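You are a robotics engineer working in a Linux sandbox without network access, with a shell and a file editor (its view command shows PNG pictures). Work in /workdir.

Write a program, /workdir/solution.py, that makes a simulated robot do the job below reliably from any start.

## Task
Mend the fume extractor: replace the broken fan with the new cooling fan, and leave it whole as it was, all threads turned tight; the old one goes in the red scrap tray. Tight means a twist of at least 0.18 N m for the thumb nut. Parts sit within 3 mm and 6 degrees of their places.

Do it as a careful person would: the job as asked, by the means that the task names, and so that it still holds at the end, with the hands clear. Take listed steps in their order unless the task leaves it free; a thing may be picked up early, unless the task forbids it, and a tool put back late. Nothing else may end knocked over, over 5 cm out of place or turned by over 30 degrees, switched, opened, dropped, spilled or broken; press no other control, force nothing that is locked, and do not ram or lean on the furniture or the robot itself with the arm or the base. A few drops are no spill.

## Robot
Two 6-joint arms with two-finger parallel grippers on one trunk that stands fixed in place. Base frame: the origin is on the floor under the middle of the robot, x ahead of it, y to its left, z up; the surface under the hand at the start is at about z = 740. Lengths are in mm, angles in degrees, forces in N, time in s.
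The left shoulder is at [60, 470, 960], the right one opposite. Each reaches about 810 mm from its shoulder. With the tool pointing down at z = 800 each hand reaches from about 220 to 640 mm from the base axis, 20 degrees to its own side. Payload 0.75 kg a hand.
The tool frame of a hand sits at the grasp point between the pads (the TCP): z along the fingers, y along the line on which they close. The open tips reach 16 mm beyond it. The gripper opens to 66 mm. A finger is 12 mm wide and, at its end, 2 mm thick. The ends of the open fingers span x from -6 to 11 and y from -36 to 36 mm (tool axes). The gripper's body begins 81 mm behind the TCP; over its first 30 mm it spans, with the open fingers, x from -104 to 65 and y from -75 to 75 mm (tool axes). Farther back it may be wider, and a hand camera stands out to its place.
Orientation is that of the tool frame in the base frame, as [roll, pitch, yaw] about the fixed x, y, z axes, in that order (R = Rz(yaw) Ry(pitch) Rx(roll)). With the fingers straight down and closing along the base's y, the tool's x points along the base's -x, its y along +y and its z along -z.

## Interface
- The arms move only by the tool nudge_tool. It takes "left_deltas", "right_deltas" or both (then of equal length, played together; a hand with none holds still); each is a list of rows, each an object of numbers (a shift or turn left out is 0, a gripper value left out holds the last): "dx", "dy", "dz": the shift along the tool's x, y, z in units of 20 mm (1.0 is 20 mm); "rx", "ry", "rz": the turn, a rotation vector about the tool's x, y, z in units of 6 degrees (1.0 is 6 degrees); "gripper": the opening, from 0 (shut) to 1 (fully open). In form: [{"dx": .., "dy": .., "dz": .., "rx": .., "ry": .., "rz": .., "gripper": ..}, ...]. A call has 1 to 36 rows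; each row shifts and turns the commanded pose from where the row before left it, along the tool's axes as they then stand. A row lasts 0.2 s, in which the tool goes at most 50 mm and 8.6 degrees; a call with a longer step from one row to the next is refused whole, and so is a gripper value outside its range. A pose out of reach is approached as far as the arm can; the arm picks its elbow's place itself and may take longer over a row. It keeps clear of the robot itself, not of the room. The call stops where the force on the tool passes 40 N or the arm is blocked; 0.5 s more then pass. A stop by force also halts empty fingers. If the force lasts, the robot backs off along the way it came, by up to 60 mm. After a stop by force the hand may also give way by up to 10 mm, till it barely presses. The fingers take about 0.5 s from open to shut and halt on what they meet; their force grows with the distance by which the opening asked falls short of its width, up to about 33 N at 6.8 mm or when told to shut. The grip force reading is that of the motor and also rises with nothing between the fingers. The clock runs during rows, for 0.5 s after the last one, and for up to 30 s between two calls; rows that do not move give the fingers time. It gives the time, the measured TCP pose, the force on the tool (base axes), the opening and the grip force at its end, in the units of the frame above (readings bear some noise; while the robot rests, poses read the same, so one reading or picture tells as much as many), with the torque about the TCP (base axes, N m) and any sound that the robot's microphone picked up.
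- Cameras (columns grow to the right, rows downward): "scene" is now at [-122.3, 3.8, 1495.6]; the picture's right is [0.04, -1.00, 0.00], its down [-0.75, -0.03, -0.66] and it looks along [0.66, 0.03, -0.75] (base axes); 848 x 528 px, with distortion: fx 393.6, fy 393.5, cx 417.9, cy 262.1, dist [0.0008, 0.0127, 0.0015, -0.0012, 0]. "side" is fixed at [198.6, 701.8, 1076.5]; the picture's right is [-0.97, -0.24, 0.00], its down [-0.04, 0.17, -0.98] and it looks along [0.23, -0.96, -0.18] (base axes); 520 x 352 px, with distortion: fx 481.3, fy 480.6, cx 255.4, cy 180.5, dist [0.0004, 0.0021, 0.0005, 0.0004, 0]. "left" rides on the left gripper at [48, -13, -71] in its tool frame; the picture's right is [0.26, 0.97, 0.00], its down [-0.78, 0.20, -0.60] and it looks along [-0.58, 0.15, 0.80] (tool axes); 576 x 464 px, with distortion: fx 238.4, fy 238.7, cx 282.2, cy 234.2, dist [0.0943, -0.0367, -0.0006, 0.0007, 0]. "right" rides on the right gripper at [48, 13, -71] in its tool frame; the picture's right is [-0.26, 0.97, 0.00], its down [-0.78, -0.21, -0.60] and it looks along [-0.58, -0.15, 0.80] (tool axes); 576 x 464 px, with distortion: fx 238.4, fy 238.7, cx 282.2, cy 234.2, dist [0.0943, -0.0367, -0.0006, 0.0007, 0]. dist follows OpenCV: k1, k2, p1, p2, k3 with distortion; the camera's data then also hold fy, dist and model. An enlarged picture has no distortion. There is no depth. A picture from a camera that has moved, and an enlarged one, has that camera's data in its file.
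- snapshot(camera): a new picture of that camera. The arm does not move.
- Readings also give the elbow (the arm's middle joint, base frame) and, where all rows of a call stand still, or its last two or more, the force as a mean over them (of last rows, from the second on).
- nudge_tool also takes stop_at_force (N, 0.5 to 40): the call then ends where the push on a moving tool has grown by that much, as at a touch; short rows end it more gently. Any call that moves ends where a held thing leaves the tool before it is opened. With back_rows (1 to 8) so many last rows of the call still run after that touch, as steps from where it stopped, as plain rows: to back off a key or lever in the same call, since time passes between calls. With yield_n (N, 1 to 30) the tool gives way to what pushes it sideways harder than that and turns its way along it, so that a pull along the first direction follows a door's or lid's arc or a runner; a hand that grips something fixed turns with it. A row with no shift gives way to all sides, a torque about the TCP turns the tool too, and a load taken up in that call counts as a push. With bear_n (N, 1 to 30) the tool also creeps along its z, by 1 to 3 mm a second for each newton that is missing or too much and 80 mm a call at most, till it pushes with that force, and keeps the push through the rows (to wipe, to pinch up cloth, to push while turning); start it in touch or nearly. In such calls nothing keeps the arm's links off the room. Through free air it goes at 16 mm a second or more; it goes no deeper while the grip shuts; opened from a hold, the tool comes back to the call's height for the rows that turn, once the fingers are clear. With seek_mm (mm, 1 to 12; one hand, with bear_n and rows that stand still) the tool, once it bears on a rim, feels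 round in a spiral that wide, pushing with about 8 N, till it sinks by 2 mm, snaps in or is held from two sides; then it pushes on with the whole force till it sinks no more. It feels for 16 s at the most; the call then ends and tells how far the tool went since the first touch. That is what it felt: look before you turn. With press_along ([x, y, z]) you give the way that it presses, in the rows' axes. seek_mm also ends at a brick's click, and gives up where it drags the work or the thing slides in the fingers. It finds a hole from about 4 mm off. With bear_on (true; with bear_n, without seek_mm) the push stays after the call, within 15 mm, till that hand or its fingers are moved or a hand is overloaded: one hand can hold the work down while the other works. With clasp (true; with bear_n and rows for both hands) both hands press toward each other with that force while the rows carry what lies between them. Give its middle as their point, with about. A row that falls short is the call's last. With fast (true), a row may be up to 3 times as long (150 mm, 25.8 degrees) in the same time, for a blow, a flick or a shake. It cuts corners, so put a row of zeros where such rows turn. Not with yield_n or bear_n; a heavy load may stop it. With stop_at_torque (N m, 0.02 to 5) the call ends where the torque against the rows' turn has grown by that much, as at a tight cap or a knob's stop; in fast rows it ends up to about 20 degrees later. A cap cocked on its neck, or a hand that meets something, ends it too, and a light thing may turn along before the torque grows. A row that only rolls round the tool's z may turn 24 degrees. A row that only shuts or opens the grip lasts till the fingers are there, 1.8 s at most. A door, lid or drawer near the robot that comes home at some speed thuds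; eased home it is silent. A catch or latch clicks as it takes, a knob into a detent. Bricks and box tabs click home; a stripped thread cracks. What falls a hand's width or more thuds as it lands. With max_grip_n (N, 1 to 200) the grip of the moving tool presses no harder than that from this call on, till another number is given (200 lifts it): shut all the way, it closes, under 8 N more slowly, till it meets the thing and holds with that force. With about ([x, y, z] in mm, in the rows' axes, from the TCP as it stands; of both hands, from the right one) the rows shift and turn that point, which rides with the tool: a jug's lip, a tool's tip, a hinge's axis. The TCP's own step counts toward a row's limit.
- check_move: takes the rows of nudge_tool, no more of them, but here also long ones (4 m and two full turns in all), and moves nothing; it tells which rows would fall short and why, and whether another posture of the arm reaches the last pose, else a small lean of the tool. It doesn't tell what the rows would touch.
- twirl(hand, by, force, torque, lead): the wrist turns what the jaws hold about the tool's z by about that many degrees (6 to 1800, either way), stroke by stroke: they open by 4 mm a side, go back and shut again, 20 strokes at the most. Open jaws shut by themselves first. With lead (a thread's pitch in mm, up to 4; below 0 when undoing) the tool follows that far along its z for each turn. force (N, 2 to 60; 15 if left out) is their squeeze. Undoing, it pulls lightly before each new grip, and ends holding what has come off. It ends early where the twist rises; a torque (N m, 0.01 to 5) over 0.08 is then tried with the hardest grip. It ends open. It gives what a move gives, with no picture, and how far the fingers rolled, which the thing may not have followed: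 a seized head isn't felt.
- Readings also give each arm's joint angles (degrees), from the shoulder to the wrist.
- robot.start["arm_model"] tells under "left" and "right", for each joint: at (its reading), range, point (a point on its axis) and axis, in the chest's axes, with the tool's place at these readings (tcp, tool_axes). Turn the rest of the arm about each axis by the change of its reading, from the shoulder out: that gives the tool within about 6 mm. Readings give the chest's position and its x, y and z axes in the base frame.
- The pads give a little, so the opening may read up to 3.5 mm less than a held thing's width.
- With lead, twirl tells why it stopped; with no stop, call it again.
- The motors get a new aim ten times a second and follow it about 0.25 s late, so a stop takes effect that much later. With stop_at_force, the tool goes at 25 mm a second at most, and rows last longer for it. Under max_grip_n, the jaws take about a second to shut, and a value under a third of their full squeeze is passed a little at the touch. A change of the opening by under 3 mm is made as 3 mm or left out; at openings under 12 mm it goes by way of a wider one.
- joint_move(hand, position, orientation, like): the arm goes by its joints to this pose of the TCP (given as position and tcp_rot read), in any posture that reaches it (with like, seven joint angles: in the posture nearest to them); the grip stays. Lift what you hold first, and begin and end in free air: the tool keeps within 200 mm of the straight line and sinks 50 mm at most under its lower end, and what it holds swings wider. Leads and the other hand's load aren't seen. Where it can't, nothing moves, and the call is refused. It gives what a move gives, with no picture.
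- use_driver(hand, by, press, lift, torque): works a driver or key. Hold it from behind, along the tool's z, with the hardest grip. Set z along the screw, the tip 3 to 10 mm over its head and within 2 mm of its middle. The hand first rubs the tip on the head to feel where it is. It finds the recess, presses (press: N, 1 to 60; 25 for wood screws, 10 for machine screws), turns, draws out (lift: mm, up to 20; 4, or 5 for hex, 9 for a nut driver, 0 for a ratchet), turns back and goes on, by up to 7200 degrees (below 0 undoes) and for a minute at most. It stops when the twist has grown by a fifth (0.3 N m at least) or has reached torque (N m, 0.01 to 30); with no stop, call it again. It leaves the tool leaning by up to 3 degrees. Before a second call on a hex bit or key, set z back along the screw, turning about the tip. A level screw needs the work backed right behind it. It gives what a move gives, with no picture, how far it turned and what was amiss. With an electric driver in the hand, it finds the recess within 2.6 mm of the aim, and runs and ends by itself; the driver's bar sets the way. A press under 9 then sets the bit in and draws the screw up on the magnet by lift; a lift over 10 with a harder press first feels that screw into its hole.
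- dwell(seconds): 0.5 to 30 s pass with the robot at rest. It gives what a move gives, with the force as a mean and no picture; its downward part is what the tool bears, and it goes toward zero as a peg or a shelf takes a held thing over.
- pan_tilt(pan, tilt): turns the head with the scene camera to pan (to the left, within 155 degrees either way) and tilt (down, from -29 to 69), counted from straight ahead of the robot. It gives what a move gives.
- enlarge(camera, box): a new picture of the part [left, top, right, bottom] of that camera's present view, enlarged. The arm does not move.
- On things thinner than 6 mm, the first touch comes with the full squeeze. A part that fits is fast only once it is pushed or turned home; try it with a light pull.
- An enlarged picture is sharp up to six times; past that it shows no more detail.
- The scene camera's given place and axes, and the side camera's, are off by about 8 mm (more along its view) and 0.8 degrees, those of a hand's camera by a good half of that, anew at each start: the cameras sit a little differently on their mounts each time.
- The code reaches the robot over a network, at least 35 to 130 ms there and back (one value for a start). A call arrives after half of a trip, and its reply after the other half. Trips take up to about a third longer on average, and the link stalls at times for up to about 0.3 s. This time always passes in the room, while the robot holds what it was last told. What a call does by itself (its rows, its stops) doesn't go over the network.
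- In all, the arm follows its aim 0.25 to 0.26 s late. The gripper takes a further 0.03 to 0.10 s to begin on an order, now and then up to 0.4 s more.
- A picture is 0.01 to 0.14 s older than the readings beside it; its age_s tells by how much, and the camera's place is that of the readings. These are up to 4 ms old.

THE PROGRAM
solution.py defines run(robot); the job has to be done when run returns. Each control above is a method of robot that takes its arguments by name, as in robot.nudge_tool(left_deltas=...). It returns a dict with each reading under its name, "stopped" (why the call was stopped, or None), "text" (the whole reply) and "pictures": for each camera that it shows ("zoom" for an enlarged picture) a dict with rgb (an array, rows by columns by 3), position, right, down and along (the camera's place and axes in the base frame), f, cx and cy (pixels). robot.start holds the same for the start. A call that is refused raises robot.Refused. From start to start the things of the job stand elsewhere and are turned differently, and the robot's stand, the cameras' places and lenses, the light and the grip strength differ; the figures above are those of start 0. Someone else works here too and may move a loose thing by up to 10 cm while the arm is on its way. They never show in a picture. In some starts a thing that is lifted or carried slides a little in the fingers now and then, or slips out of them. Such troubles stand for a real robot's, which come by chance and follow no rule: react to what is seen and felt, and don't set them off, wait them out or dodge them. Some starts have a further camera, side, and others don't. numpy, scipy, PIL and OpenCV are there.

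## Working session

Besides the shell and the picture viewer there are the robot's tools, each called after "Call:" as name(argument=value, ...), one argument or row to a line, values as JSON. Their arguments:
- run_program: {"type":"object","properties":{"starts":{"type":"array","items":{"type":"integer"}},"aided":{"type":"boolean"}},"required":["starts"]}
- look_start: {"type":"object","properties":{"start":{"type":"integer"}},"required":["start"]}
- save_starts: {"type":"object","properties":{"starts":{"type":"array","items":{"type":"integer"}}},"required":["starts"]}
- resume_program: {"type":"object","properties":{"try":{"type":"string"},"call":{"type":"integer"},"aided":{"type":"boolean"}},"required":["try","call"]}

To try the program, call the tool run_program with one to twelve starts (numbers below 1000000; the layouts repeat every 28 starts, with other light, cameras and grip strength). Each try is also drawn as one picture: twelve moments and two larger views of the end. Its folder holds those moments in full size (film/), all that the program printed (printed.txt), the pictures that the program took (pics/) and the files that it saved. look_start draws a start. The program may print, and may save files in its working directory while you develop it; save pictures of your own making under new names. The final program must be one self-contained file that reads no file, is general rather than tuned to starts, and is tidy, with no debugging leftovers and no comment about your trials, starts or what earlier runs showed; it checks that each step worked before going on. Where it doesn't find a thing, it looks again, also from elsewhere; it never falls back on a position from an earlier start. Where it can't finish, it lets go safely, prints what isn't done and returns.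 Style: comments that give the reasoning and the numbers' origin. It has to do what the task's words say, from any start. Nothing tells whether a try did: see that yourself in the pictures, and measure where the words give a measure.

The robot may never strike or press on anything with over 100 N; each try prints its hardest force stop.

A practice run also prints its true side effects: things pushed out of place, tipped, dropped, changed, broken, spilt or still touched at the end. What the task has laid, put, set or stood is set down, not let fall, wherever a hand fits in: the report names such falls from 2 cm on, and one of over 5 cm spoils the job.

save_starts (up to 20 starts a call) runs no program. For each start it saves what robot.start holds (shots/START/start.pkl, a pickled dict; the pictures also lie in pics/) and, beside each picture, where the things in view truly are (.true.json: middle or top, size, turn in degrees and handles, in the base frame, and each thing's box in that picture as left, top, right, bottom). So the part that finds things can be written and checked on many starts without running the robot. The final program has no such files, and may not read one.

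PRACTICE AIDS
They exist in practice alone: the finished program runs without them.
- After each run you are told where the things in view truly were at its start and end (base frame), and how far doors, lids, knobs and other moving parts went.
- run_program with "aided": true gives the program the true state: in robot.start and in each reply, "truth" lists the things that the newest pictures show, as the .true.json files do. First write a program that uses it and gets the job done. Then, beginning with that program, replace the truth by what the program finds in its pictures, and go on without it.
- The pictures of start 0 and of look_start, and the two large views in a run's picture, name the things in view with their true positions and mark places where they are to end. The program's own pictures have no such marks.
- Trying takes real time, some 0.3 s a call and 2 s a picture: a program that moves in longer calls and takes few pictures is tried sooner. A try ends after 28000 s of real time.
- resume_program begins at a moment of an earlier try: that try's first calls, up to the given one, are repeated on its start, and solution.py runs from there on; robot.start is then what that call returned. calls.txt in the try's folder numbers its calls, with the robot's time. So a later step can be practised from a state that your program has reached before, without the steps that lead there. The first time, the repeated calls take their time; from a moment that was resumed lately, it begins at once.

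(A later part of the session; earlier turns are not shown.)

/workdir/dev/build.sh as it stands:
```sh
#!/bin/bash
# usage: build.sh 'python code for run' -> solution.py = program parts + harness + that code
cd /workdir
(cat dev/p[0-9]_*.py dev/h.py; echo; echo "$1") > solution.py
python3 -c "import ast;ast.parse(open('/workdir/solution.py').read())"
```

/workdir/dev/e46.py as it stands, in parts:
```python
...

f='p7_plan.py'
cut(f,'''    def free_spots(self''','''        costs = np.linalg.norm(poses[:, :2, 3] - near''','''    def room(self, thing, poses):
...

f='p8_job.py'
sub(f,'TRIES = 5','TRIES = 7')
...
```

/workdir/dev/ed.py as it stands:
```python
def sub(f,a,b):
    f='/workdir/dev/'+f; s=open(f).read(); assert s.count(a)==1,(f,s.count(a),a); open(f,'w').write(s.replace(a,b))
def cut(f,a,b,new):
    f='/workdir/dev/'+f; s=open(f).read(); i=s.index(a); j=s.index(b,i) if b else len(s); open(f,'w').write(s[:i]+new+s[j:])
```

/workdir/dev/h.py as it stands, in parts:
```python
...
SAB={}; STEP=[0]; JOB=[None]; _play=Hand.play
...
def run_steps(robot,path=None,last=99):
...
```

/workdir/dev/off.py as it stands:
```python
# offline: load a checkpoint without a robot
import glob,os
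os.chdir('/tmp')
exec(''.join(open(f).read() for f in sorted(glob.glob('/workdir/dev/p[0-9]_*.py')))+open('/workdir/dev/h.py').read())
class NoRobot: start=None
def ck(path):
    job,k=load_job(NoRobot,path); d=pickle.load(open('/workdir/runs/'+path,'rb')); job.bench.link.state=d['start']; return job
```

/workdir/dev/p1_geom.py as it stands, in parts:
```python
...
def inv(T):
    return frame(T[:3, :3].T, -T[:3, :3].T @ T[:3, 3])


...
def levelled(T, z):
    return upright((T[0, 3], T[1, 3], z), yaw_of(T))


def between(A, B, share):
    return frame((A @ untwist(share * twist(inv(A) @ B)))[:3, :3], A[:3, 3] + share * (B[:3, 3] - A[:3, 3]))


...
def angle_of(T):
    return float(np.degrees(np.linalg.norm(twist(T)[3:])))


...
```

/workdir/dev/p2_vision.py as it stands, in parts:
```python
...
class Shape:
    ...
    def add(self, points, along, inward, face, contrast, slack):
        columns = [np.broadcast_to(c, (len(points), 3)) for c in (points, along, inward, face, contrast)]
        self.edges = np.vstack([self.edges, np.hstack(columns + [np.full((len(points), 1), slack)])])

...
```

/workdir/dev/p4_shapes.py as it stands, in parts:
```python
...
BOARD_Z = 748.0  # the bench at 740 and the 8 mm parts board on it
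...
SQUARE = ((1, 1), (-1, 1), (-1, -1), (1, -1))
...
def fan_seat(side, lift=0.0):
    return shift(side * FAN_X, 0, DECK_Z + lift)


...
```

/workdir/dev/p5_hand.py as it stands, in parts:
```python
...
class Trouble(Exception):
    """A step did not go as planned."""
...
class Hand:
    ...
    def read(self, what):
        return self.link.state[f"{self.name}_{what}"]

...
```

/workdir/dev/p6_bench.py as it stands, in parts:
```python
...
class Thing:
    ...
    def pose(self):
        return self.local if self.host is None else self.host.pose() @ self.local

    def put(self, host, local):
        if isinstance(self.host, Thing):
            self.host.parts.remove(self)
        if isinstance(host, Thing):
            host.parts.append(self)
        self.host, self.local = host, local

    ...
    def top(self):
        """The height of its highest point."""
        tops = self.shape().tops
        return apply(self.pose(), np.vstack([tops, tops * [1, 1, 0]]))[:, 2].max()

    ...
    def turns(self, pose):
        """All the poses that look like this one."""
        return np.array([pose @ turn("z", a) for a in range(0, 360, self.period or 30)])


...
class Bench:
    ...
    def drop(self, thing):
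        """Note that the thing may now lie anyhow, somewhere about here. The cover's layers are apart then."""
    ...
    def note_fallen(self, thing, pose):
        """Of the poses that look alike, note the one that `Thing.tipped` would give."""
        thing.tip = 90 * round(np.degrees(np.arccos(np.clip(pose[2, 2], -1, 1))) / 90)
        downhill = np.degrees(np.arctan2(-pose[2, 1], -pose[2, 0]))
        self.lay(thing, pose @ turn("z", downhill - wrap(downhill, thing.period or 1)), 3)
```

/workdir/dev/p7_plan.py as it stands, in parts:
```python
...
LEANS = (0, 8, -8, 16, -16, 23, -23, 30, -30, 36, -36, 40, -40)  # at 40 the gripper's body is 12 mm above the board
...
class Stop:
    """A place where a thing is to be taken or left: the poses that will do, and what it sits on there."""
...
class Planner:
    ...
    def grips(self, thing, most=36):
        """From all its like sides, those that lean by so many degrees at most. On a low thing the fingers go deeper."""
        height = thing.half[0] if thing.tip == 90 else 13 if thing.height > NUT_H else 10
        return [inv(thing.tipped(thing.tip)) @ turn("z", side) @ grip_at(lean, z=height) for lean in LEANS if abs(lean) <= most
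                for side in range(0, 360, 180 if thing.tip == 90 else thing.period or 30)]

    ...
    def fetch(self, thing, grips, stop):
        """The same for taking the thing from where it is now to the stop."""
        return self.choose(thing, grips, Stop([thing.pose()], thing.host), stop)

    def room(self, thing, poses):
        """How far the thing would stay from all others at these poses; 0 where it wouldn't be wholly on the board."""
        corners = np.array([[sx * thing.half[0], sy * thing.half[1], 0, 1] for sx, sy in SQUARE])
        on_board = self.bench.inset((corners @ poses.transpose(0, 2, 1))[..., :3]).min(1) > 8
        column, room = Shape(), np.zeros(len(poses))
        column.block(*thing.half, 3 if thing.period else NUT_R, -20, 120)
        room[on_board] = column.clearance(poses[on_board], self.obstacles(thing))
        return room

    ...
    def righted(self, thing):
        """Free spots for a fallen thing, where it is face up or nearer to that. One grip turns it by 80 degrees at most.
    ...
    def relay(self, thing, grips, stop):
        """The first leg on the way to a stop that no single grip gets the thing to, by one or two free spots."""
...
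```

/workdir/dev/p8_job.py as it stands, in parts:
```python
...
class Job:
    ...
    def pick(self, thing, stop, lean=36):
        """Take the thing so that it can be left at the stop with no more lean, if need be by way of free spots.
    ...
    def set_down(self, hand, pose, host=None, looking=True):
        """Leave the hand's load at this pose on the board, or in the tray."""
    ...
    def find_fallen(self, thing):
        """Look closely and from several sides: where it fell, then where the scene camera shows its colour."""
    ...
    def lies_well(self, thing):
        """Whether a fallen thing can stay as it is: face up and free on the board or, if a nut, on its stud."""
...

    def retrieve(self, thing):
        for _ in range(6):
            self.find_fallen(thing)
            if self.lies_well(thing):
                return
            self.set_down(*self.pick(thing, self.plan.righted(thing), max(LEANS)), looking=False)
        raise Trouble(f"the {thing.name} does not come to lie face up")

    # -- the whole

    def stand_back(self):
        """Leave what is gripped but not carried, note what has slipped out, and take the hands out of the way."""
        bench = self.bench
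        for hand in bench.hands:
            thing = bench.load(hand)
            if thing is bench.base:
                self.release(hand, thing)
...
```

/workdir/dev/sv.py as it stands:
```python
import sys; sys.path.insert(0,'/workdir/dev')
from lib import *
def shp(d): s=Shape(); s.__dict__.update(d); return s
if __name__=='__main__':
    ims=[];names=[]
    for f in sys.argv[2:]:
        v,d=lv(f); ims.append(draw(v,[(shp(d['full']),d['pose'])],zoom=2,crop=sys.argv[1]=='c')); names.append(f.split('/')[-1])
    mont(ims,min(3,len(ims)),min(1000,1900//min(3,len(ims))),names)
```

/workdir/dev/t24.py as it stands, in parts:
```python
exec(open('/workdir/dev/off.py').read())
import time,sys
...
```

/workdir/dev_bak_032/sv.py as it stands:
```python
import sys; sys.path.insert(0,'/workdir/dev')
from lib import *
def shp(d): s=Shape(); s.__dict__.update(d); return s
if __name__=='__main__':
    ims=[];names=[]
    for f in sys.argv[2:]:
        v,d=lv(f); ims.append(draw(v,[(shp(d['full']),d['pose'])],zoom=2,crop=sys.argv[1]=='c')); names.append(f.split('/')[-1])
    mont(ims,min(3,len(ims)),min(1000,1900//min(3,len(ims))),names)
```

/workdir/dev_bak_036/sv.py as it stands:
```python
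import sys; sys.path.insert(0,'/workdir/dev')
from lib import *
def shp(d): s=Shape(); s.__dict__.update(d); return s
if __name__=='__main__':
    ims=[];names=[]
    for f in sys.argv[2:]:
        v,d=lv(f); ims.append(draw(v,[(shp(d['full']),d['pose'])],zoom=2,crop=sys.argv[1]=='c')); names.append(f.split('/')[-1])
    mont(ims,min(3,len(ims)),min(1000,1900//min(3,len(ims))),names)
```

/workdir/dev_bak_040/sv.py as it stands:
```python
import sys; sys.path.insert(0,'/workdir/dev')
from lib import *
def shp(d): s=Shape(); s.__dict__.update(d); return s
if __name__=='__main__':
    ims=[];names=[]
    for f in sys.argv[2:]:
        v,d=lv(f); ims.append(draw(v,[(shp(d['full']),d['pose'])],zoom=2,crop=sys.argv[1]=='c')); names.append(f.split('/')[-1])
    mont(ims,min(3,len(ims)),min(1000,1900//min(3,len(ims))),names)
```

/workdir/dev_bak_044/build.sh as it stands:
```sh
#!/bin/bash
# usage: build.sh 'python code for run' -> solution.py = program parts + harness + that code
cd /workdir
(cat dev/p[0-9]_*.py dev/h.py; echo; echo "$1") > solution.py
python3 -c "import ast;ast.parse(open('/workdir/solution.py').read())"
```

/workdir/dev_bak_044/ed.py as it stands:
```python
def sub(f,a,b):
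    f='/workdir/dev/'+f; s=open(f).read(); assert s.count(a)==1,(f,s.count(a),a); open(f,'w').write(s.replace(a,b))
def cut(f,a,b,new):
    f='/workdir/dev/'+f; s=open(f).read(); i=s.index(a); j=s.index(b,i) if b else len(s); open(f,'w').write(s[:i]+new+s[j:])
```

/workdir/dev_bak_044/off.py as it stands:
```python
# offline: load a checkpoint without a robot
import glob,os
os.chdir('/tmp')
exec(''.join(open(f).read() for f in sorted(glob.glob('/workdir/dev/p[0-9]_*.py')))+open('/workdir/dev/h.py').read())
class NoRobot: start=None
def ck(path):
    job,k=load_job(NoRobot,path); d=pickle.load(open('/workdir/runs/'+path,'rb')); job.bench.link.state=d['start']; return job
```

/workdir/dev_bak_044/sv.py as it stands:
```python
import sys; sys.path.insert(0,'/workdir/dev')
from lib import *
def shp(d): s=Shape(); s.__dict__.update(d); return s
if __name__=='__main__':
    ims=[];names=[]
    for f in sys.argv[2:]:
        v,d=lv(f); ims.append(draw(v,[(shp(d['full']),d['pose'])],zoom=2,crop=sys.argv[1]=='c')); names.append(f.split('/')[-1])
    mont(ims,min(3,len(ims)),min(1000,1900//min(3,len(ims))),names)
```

```bash
cd /workdir/runs/045_start19; grep -v '^ \|^Trace\|^$\|err ' log.txt | sed -n '22,200p' | grep -v '   [lr] [0-9]* ' | cut -c1-170 | head -64; python3 /workdir/dev/sv.py n $(ls r0*.pkl | head -3)
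```

```text
[219 406] stand_back
[221 411] survey
[222 411]    fit survey extractor 0.76 437 [-0.9  2.4 -1.1 -0.9 -0.2 -0.7]
[222 411]    fit survey scrap tray 0.63 174 [10.7  1.6 -3.   0.5  0.8  0.2]
[222 411]    fit survey thumb nut 0.89 59 [-4.7  4.7 -0.1  0.2 -0.1 -0. ]
[222 411]    fit survey thumb nut 0.89 59 [-3.7  2.2 -0.4 -0.3  0.   0. ]
[222 411] retrieve grille
[224 414]    fit look extractor 0.81 156 [-0.2 -1.2 -0.7  0.2  1.1  0.8]
[224 414]    T shroud[457,121,760]/-91/0 filter[462,121,778]/-92/0 grille[459,122,790]/-90/0
[226 414]    RECO grille [493.6 110.4 755. ] [470.5 118.9 793.4  90.    0.7] [(0.99, 381, 0, 788), (0.99, 381, 0, 788), (0.99, 381, 0, 788)]
[226 414]    choose grille ('left', 'lean 23', [array([470.5, 118.9, 788.4, -90. ]), array([473.2, -43.8, 748. , -89.4])])
[226 414] grasp left grille
[229 429]    fit look grille 1.00 316 [ 1.6 -2.6 -0.9  1.  -0.1 -0.3]
[231 431]    fit look grille 1.00 344 [ 0.5 -0.2  0.2  0.  -0.  -0.1]
[233 434] lift left
[235 438]    fit find_load grille 0.99 339 [ 0.8 -0.5  0.3  0.2 -0.1 -0.5]
[235 438]    load [ 4.8 -0.  18.4] tilt 23
[235 438]    T grille[458,122,855]/-91/0
[235 438] set_down left
[239 447] release left grille
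[244 458]    fit look extractor 0.78 200 [-1.3 -2.7  0.4  0.1  0.2  0.7]
[244 458]    T grille[460,-41,753]/-89/0
[246 458]    RECO grille [455.3 -46.  755. ] [472.8 -45.4 755.2  91.1   0.4] [(1.0, 388, 0, 750), (1.0, 388, 0, 750), (1.0, 388, 0, 750)]
[246 458] retrieve filter
[249 472]    fit look extractor 0.81 172 [ 0.9 -2.1  0.7 -0.2  0.3 -0.2]
[251 472]    RECO filter [445.6 109.9 757.1] [473.5 118.3 782.5 -91.2   1. ] [(1.0, 207, 0, 775), (1.0, 206, 0, 776), (1.0, 206, 0, 776)]
[251 472]    choose filter None
[251 472]    choose filter None
[251 472]    choose filter None
[251 472] Traceback (most recent call last):
<run_path>.Trouble: no hand can bring the filter to its place
[251 472] stand_back
[252 488] survey
[253 488]    fit survey extractor 0.75 430 [-1.2  0.1 -1.3 -1.  -0.2 -0.6]
[253 488]    fit survey scrap tray 0.63 175 [ 2.2 -1.1 -0.   0.3  0.7  0. ]
[253 488]    fit survey thumb nut 0.89 59 [-0.1 -0.1 -0.2  0.2 -0.  -0. ]
[253 488]    fit survey thumb nut 0.89 59 [-0.   0.1 -0.4 -0.3  0.  -0. ]
[253 488]    fit survey grille 1.00 377 [-1.6  1.4  2.6 -0.2  0.  -0.5]
[253 488] retrieve filter
[255 492]    fit look extractor 0.80 142 [ 1.3  0.5 -0.1  0.2  0.4  0.4]
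[257 492]    RECO filter [445.6 109.9 757.1] [473.5 118.3 782.8 -91.2   1.1] [(1.0, 202, 0, 776), (1.0, 201, 1, 776), (1.0, 201, 1, 776)]
[257 492]    choose filter None
[257 492]    choose filter None
[257 492]    choose filter None
[257 492] Traceback (most recent call last):
<run_path>.Trouble: no hand can bring the filter to its place
[257 492] stand_back
[258 509] survey
[259 509]    fit survey extractor 0.75 433 [-1.   0.1 -1.2 -1.  -0.2 -0.5]
[259 509]    fit survey scrap tray 0.63 174 [ 0.6 -0.4  0.9  0.2  0.7  0. ]
[259 509]    fit survey thumb nut 0.89 59 [-0.  -0.  -0.2  0.1  0.  -0. ]
[259 509]    fit survey thumb nut 0.89 59 [ 0.   0.  -0.4 -0.3  0.  -0. ]
[259 509]    fit survey grille 1.00 377 [ 0.   0.1  2.7 -0.2  0.   0. ]
[259 509] retrieve filter
[261 513]    fit look extractor 0.81 153 [ 0.8 -0.   0.8  0.1  0.3  0.4]
[263 513]    RECO filter [441.6 109.8 757.1] [473.4 117.9 783.  -91.3   1.2] [(1.0, 206, 1, 776), (1.0, 204, 1, 776), (1.0, 204, 1, 776)]
[263 513]    choose filter None
[263 513]    choose filter None
[263 513]    choose filter None
[263 513] Traceback (most recent call last):
<run_path>.Trouble: no hand can bring the filter to its place
[263 513] stand_back
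[264 529] survey
[265 529]    fit survey extractor 0.76 435 [-0.9  0.1 -1.1 -0.9 -0.2 -0.5]
```

View /workdir/pics/a.png

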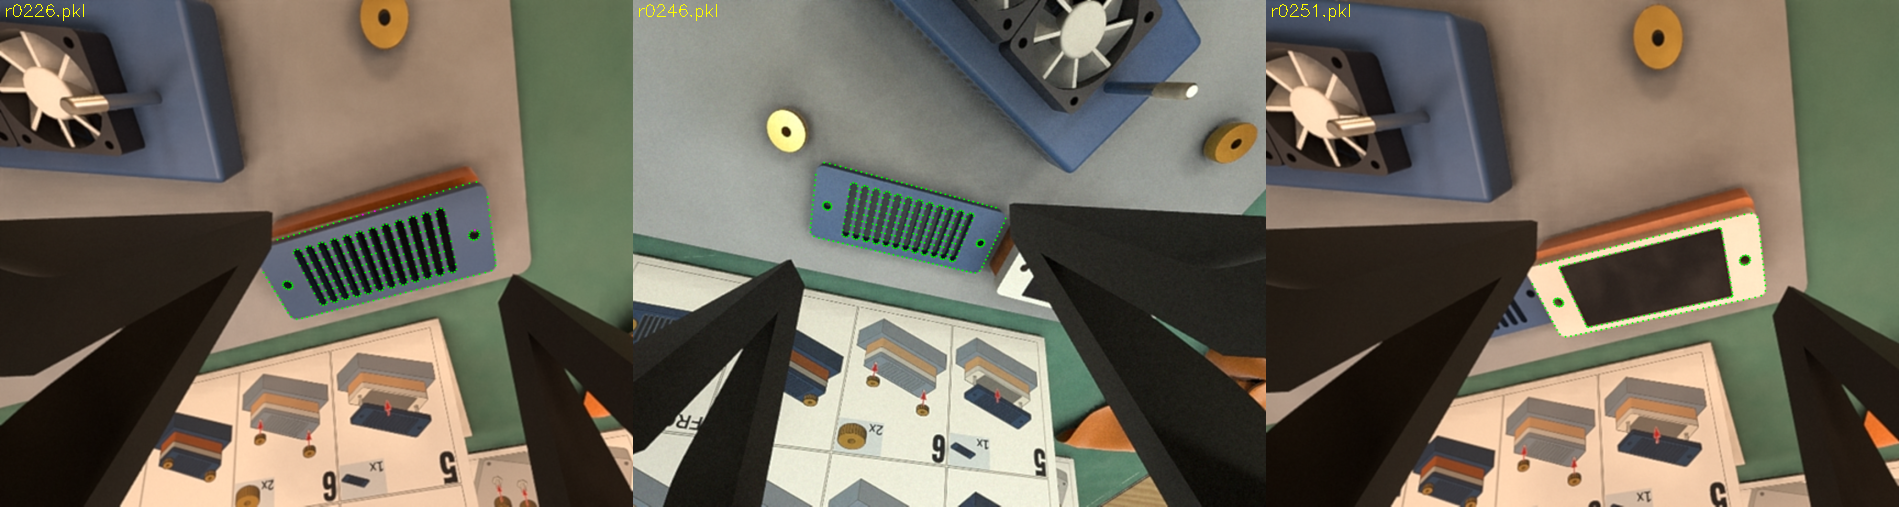

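```bash
cd /workdir/dev; python3 - <<'E'
from ed import *
cut('p8_job.py','    def retrieve(self, thing):','    # -- the whole','''    def retrieve(self, thing):
        """The board hasn't room for three layers, so they are piled on the grille, in the order in which they go back."""
        grille = self.bench.layers[0]
        for _ in range(6):
            self.find_fallen(thing)
            if self.lies_well(thing):
                return
            if thing in self.bench.layers[1:]:
                pile = Stop(thing.turns(levelled(grille.pose(), grille.top())), grille)
                self.set_down(*self.pick(thing, pile, max(LEANS)), grille)
                thing.fallen = False
                return
            self.set_down(*self.pick(thing, self.plan.righted(thing), max(LEANS)), looking=False)
        raise Trouble(f"the {thing.name} does not come to lie face up")

''')
E
cat > t27.py <<'E'
exec(open('/workdir/dev/off.py').read())
log=lambda *a:None
import time
seen=set()
for d in sorted(glob.glob('/workdir/runs/0[34]*_start*/ck5.pk'))[::-1]:
    n=int(d.split('start')[1].split('/')[0])%28
    if n in seen or int(d.split('runs/')[1][:3])<39: continue
    seen.add(n); out=[]
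    for share in (0,0.35,0.7,1.0):
        j=ck(d.split('runs/')[1]); b=j.bench; P=j.plan
        b.old_fan.put(b.base,fan_seat(1)); b.kept_fan.put(b.base,fan_seat(-1))
        g=b.layers[0]; seat=b.base.pose(); a=b.stack.pose(); seat=min(g.turns(seat),key=lambda T:angle_of(inv(a)@T))
        p=between(a,seat,share); b.stack.put(None,p); b.drop(b.stack); b.note_fallen(g,levelled(p,BOARD_Z+(37 if share<.5 else 97 if share<.9 else 77)))
        try:
            s=P.righted(g); c=P.fetch(g,P.grips(g,40),s)
            if c is None: c=P.relay(g,P.grips(g,40),s); out.append('R%d'%len(s.poses))
            else: out.append('ok%d'%len(s.poses))
        except Exception as e: out.append('NO%d'%len(s.poses))
    print(n,out,flush=True)
E
timeout 550 python3 t27.py
```

```text
14 ['ok274', 'ok460', 'ok640', 'ok830']
10 ['ok130', 'ok234', 'ok418', 'ok408']
9 ['ok252', 'ok262', 'ok366', 'ok450']
8 ['ok4', 'NO28', 'ok82', 'ok144']
7 ['ok50', 'ok76', 'ok290', 'ok478']
5 ['ok114', 'ok150', 'ok304', 'ok448']
4 ['ok60', 'ok80', 'ok92', 'ok146']
3 ['ok74', 'ok204', 'ok486', 'ok704']
19 ['ok64', 'ok110', 'ok192', 'ok292']
18 ['ok208', 'ok166', 'ok262', 'ok374']
21 ['ok336', 'ok482', 'ok568', 'ok672']
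2 ['NO86', 'ok170', 'ok350', 'ok522']
1 ['ok66', 'ok146', 'ok410', 'ok546']
0 ['ok174', 'ok224', 'ok434', 'ok674']
23 ['ok48', 'ok126', 'ok360', 'ok540']
6 ['ok138', 'ok190', 'ok484', 'ok678']
27 ['ok76', 'ok162', 'ok392', 'ok554']
26 ['ok242', 'ok272', 'ok522', 'ok778']
25 ['ok86', 'ok128', 'ok346', 'ok576']
24 ['ok328', 'ok392', 'ok478', 'ok574']
22 ['ok56', 'ok144', 'ok172', 'ok202']
17 ['NO92', 'ok126', 'ok200', 'ok332']
```

```bash
cd /workdir/dev; python3 - <<'E'
from ed import *
sub('p7_plan.py','''0 where it wouldn't be wholly on the board."""
        corners = np.array([[sx * thing.half[0], sy * thing.half[1], 0, 1] for sx, sy in SQUARE])
''','''0 where it wouldn't be on the board.

        Room is short when the cover has come apart, so a layer's ends may then overhang."""
        half = np.minimum(thing.half, 35) if thing.fallen else thing.half
        corners = np.array([[sx * half[0], sy * half[1], 0, 1] for sx, sy in SQUARE])
''')
E
sed -i 's/    if n in seen or/    if n not in (8,2,17,4) or n in seen or/' t27.py; timeout 550 python3 t27.py;  ./build.sh 'def run(robot): run_steps(robot,"041_start19/ck8.pk",9)'
```

```text
8 ['ok12', 'NO72', 'ok178', 'ok302']
4 ['ok96', 'ok116', 'ok168', 'ok284']
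2 ['ok160', 'ok328', 'ok616', 'ok830']
17 ['ok120', 'ok186', 'ok344', 'ok540']
```

Call:
resume_program(
  try="041_start19",
  call=207,
  aided=true,
)

```text
start 19: the program ran to its end; ended at 433 s after 32 calls; force stops 0; side effects: none; picture: runs/046_start19/film.png
truly, at the start (base frame, mm): fume extractor base middle [408.0, -42.0, 797.0], turned -111.0 degrees; cooling fan middle [309.0, -230.0, 758.0], turned 122.0 degrees; fan shroud middle [408.0, -42.0, 800.0], turned -111.0 degrees; carbon filter middle [408.0, -42.0, 818.0], turned -111.0 degrees; intake grille middle [408.0, -42.0, 830.0], turned -111.0 degrees; thumb nut middle [432.0, 19.0, 842.0], turned -111.0 degrees; thumb nut middle [385.0, -102.0, 842.0], turned -111.0 degrees; red scrap tray top [346.0, -364.0, 752.0], turned 169.0 degrees; grey parts board middle [380.0, -88.0, 744.0], turned -89.0 degrees; fume extractor leaflet middle [651.0, -62.0, 873.0], turned -90.0 degrees; red scrap tray middle [346.0, -364.0, 763.0], turned 169.0 degrees; orange cloth middle [604.0, 377.0, 766.0], its own corners [[490.0, 419.0, 741.0], [630.0, 393.0, 741.0], [746.0, 299.0, 741.0], [548.0, 418.0, 800.0]], 19% lying open
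truly, at the end (base frame, mm): fume extractor base middle [318.0, -20.0, 797.0], turned -110.0 degrees; cooling fan middle [327.0, 4.0, 798.0], turned -110.0 degrees; cooling fan middle [309.0, -44.0, 798.0], turned 160.0 degrees; fan shroud middle [319.0, -20.0, 800.0], turned -110.0 degrees; carbon filter middle [319.0, -20.0, 818.0], turned -110.0 degrees; intake grille middle [318.0, -20.0, 830.0], turned -110.0 degrees; thumb nut middle [342.0, 164.0, 755.0], turned 21.0 degrees; thumb nut middle [416.0, -139.0, 755.0], turned -34.0 degrees; broken fan middle [335.0, -361.0, 762.0], turned -162.0 degrees; red scrap tray top [346.0, -364.0, 752.0], turned 169.0 degrees; grey parts board middle [379.0, -88.0, 744.0], turned -89.0 degrees; red scrap tray middle [346.0, -364.0, 763.0], turned 169.0 degrees; fume extractor leaflet middle [651.0, -62.0, 873.0], turned -90.0 degrees
all done 239
```

```bash
cd /workdir/dev; cat > x3.txt <<'E'
def run(robot):
    g=np.random.default_rng(int(abs(robot.start['left_position'][0])*10+abs(robot.start['right_position'][1])*1000+np.asarray(robot.start['pictures']['scene']['rgb']).sum()%1000))
    for k,n in ((2,35),(3,35),(4,45),(6,35),(7,55),(8,60),(9,45),(10,45)):
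        if g.random()<(0.3 if k in (4,8) else 0.5): SAB[k]=int(g.integers(2,n))
    print(SAB); run_steps(robot)
E
./build.sh "$(cat x3.txt)"; cat build.sh
```

```text
#!/bin/bash
# usage: build.sh 'python code for run' -> solution.py = program parts + harness + that code
cd /workdir
(cat dev/p[0-9]_*.py dev/h.py; echo; echo "$1") > solution.py
python3 -c "import ast;ast.parse(open('/workdir/solution.py').read())"
```

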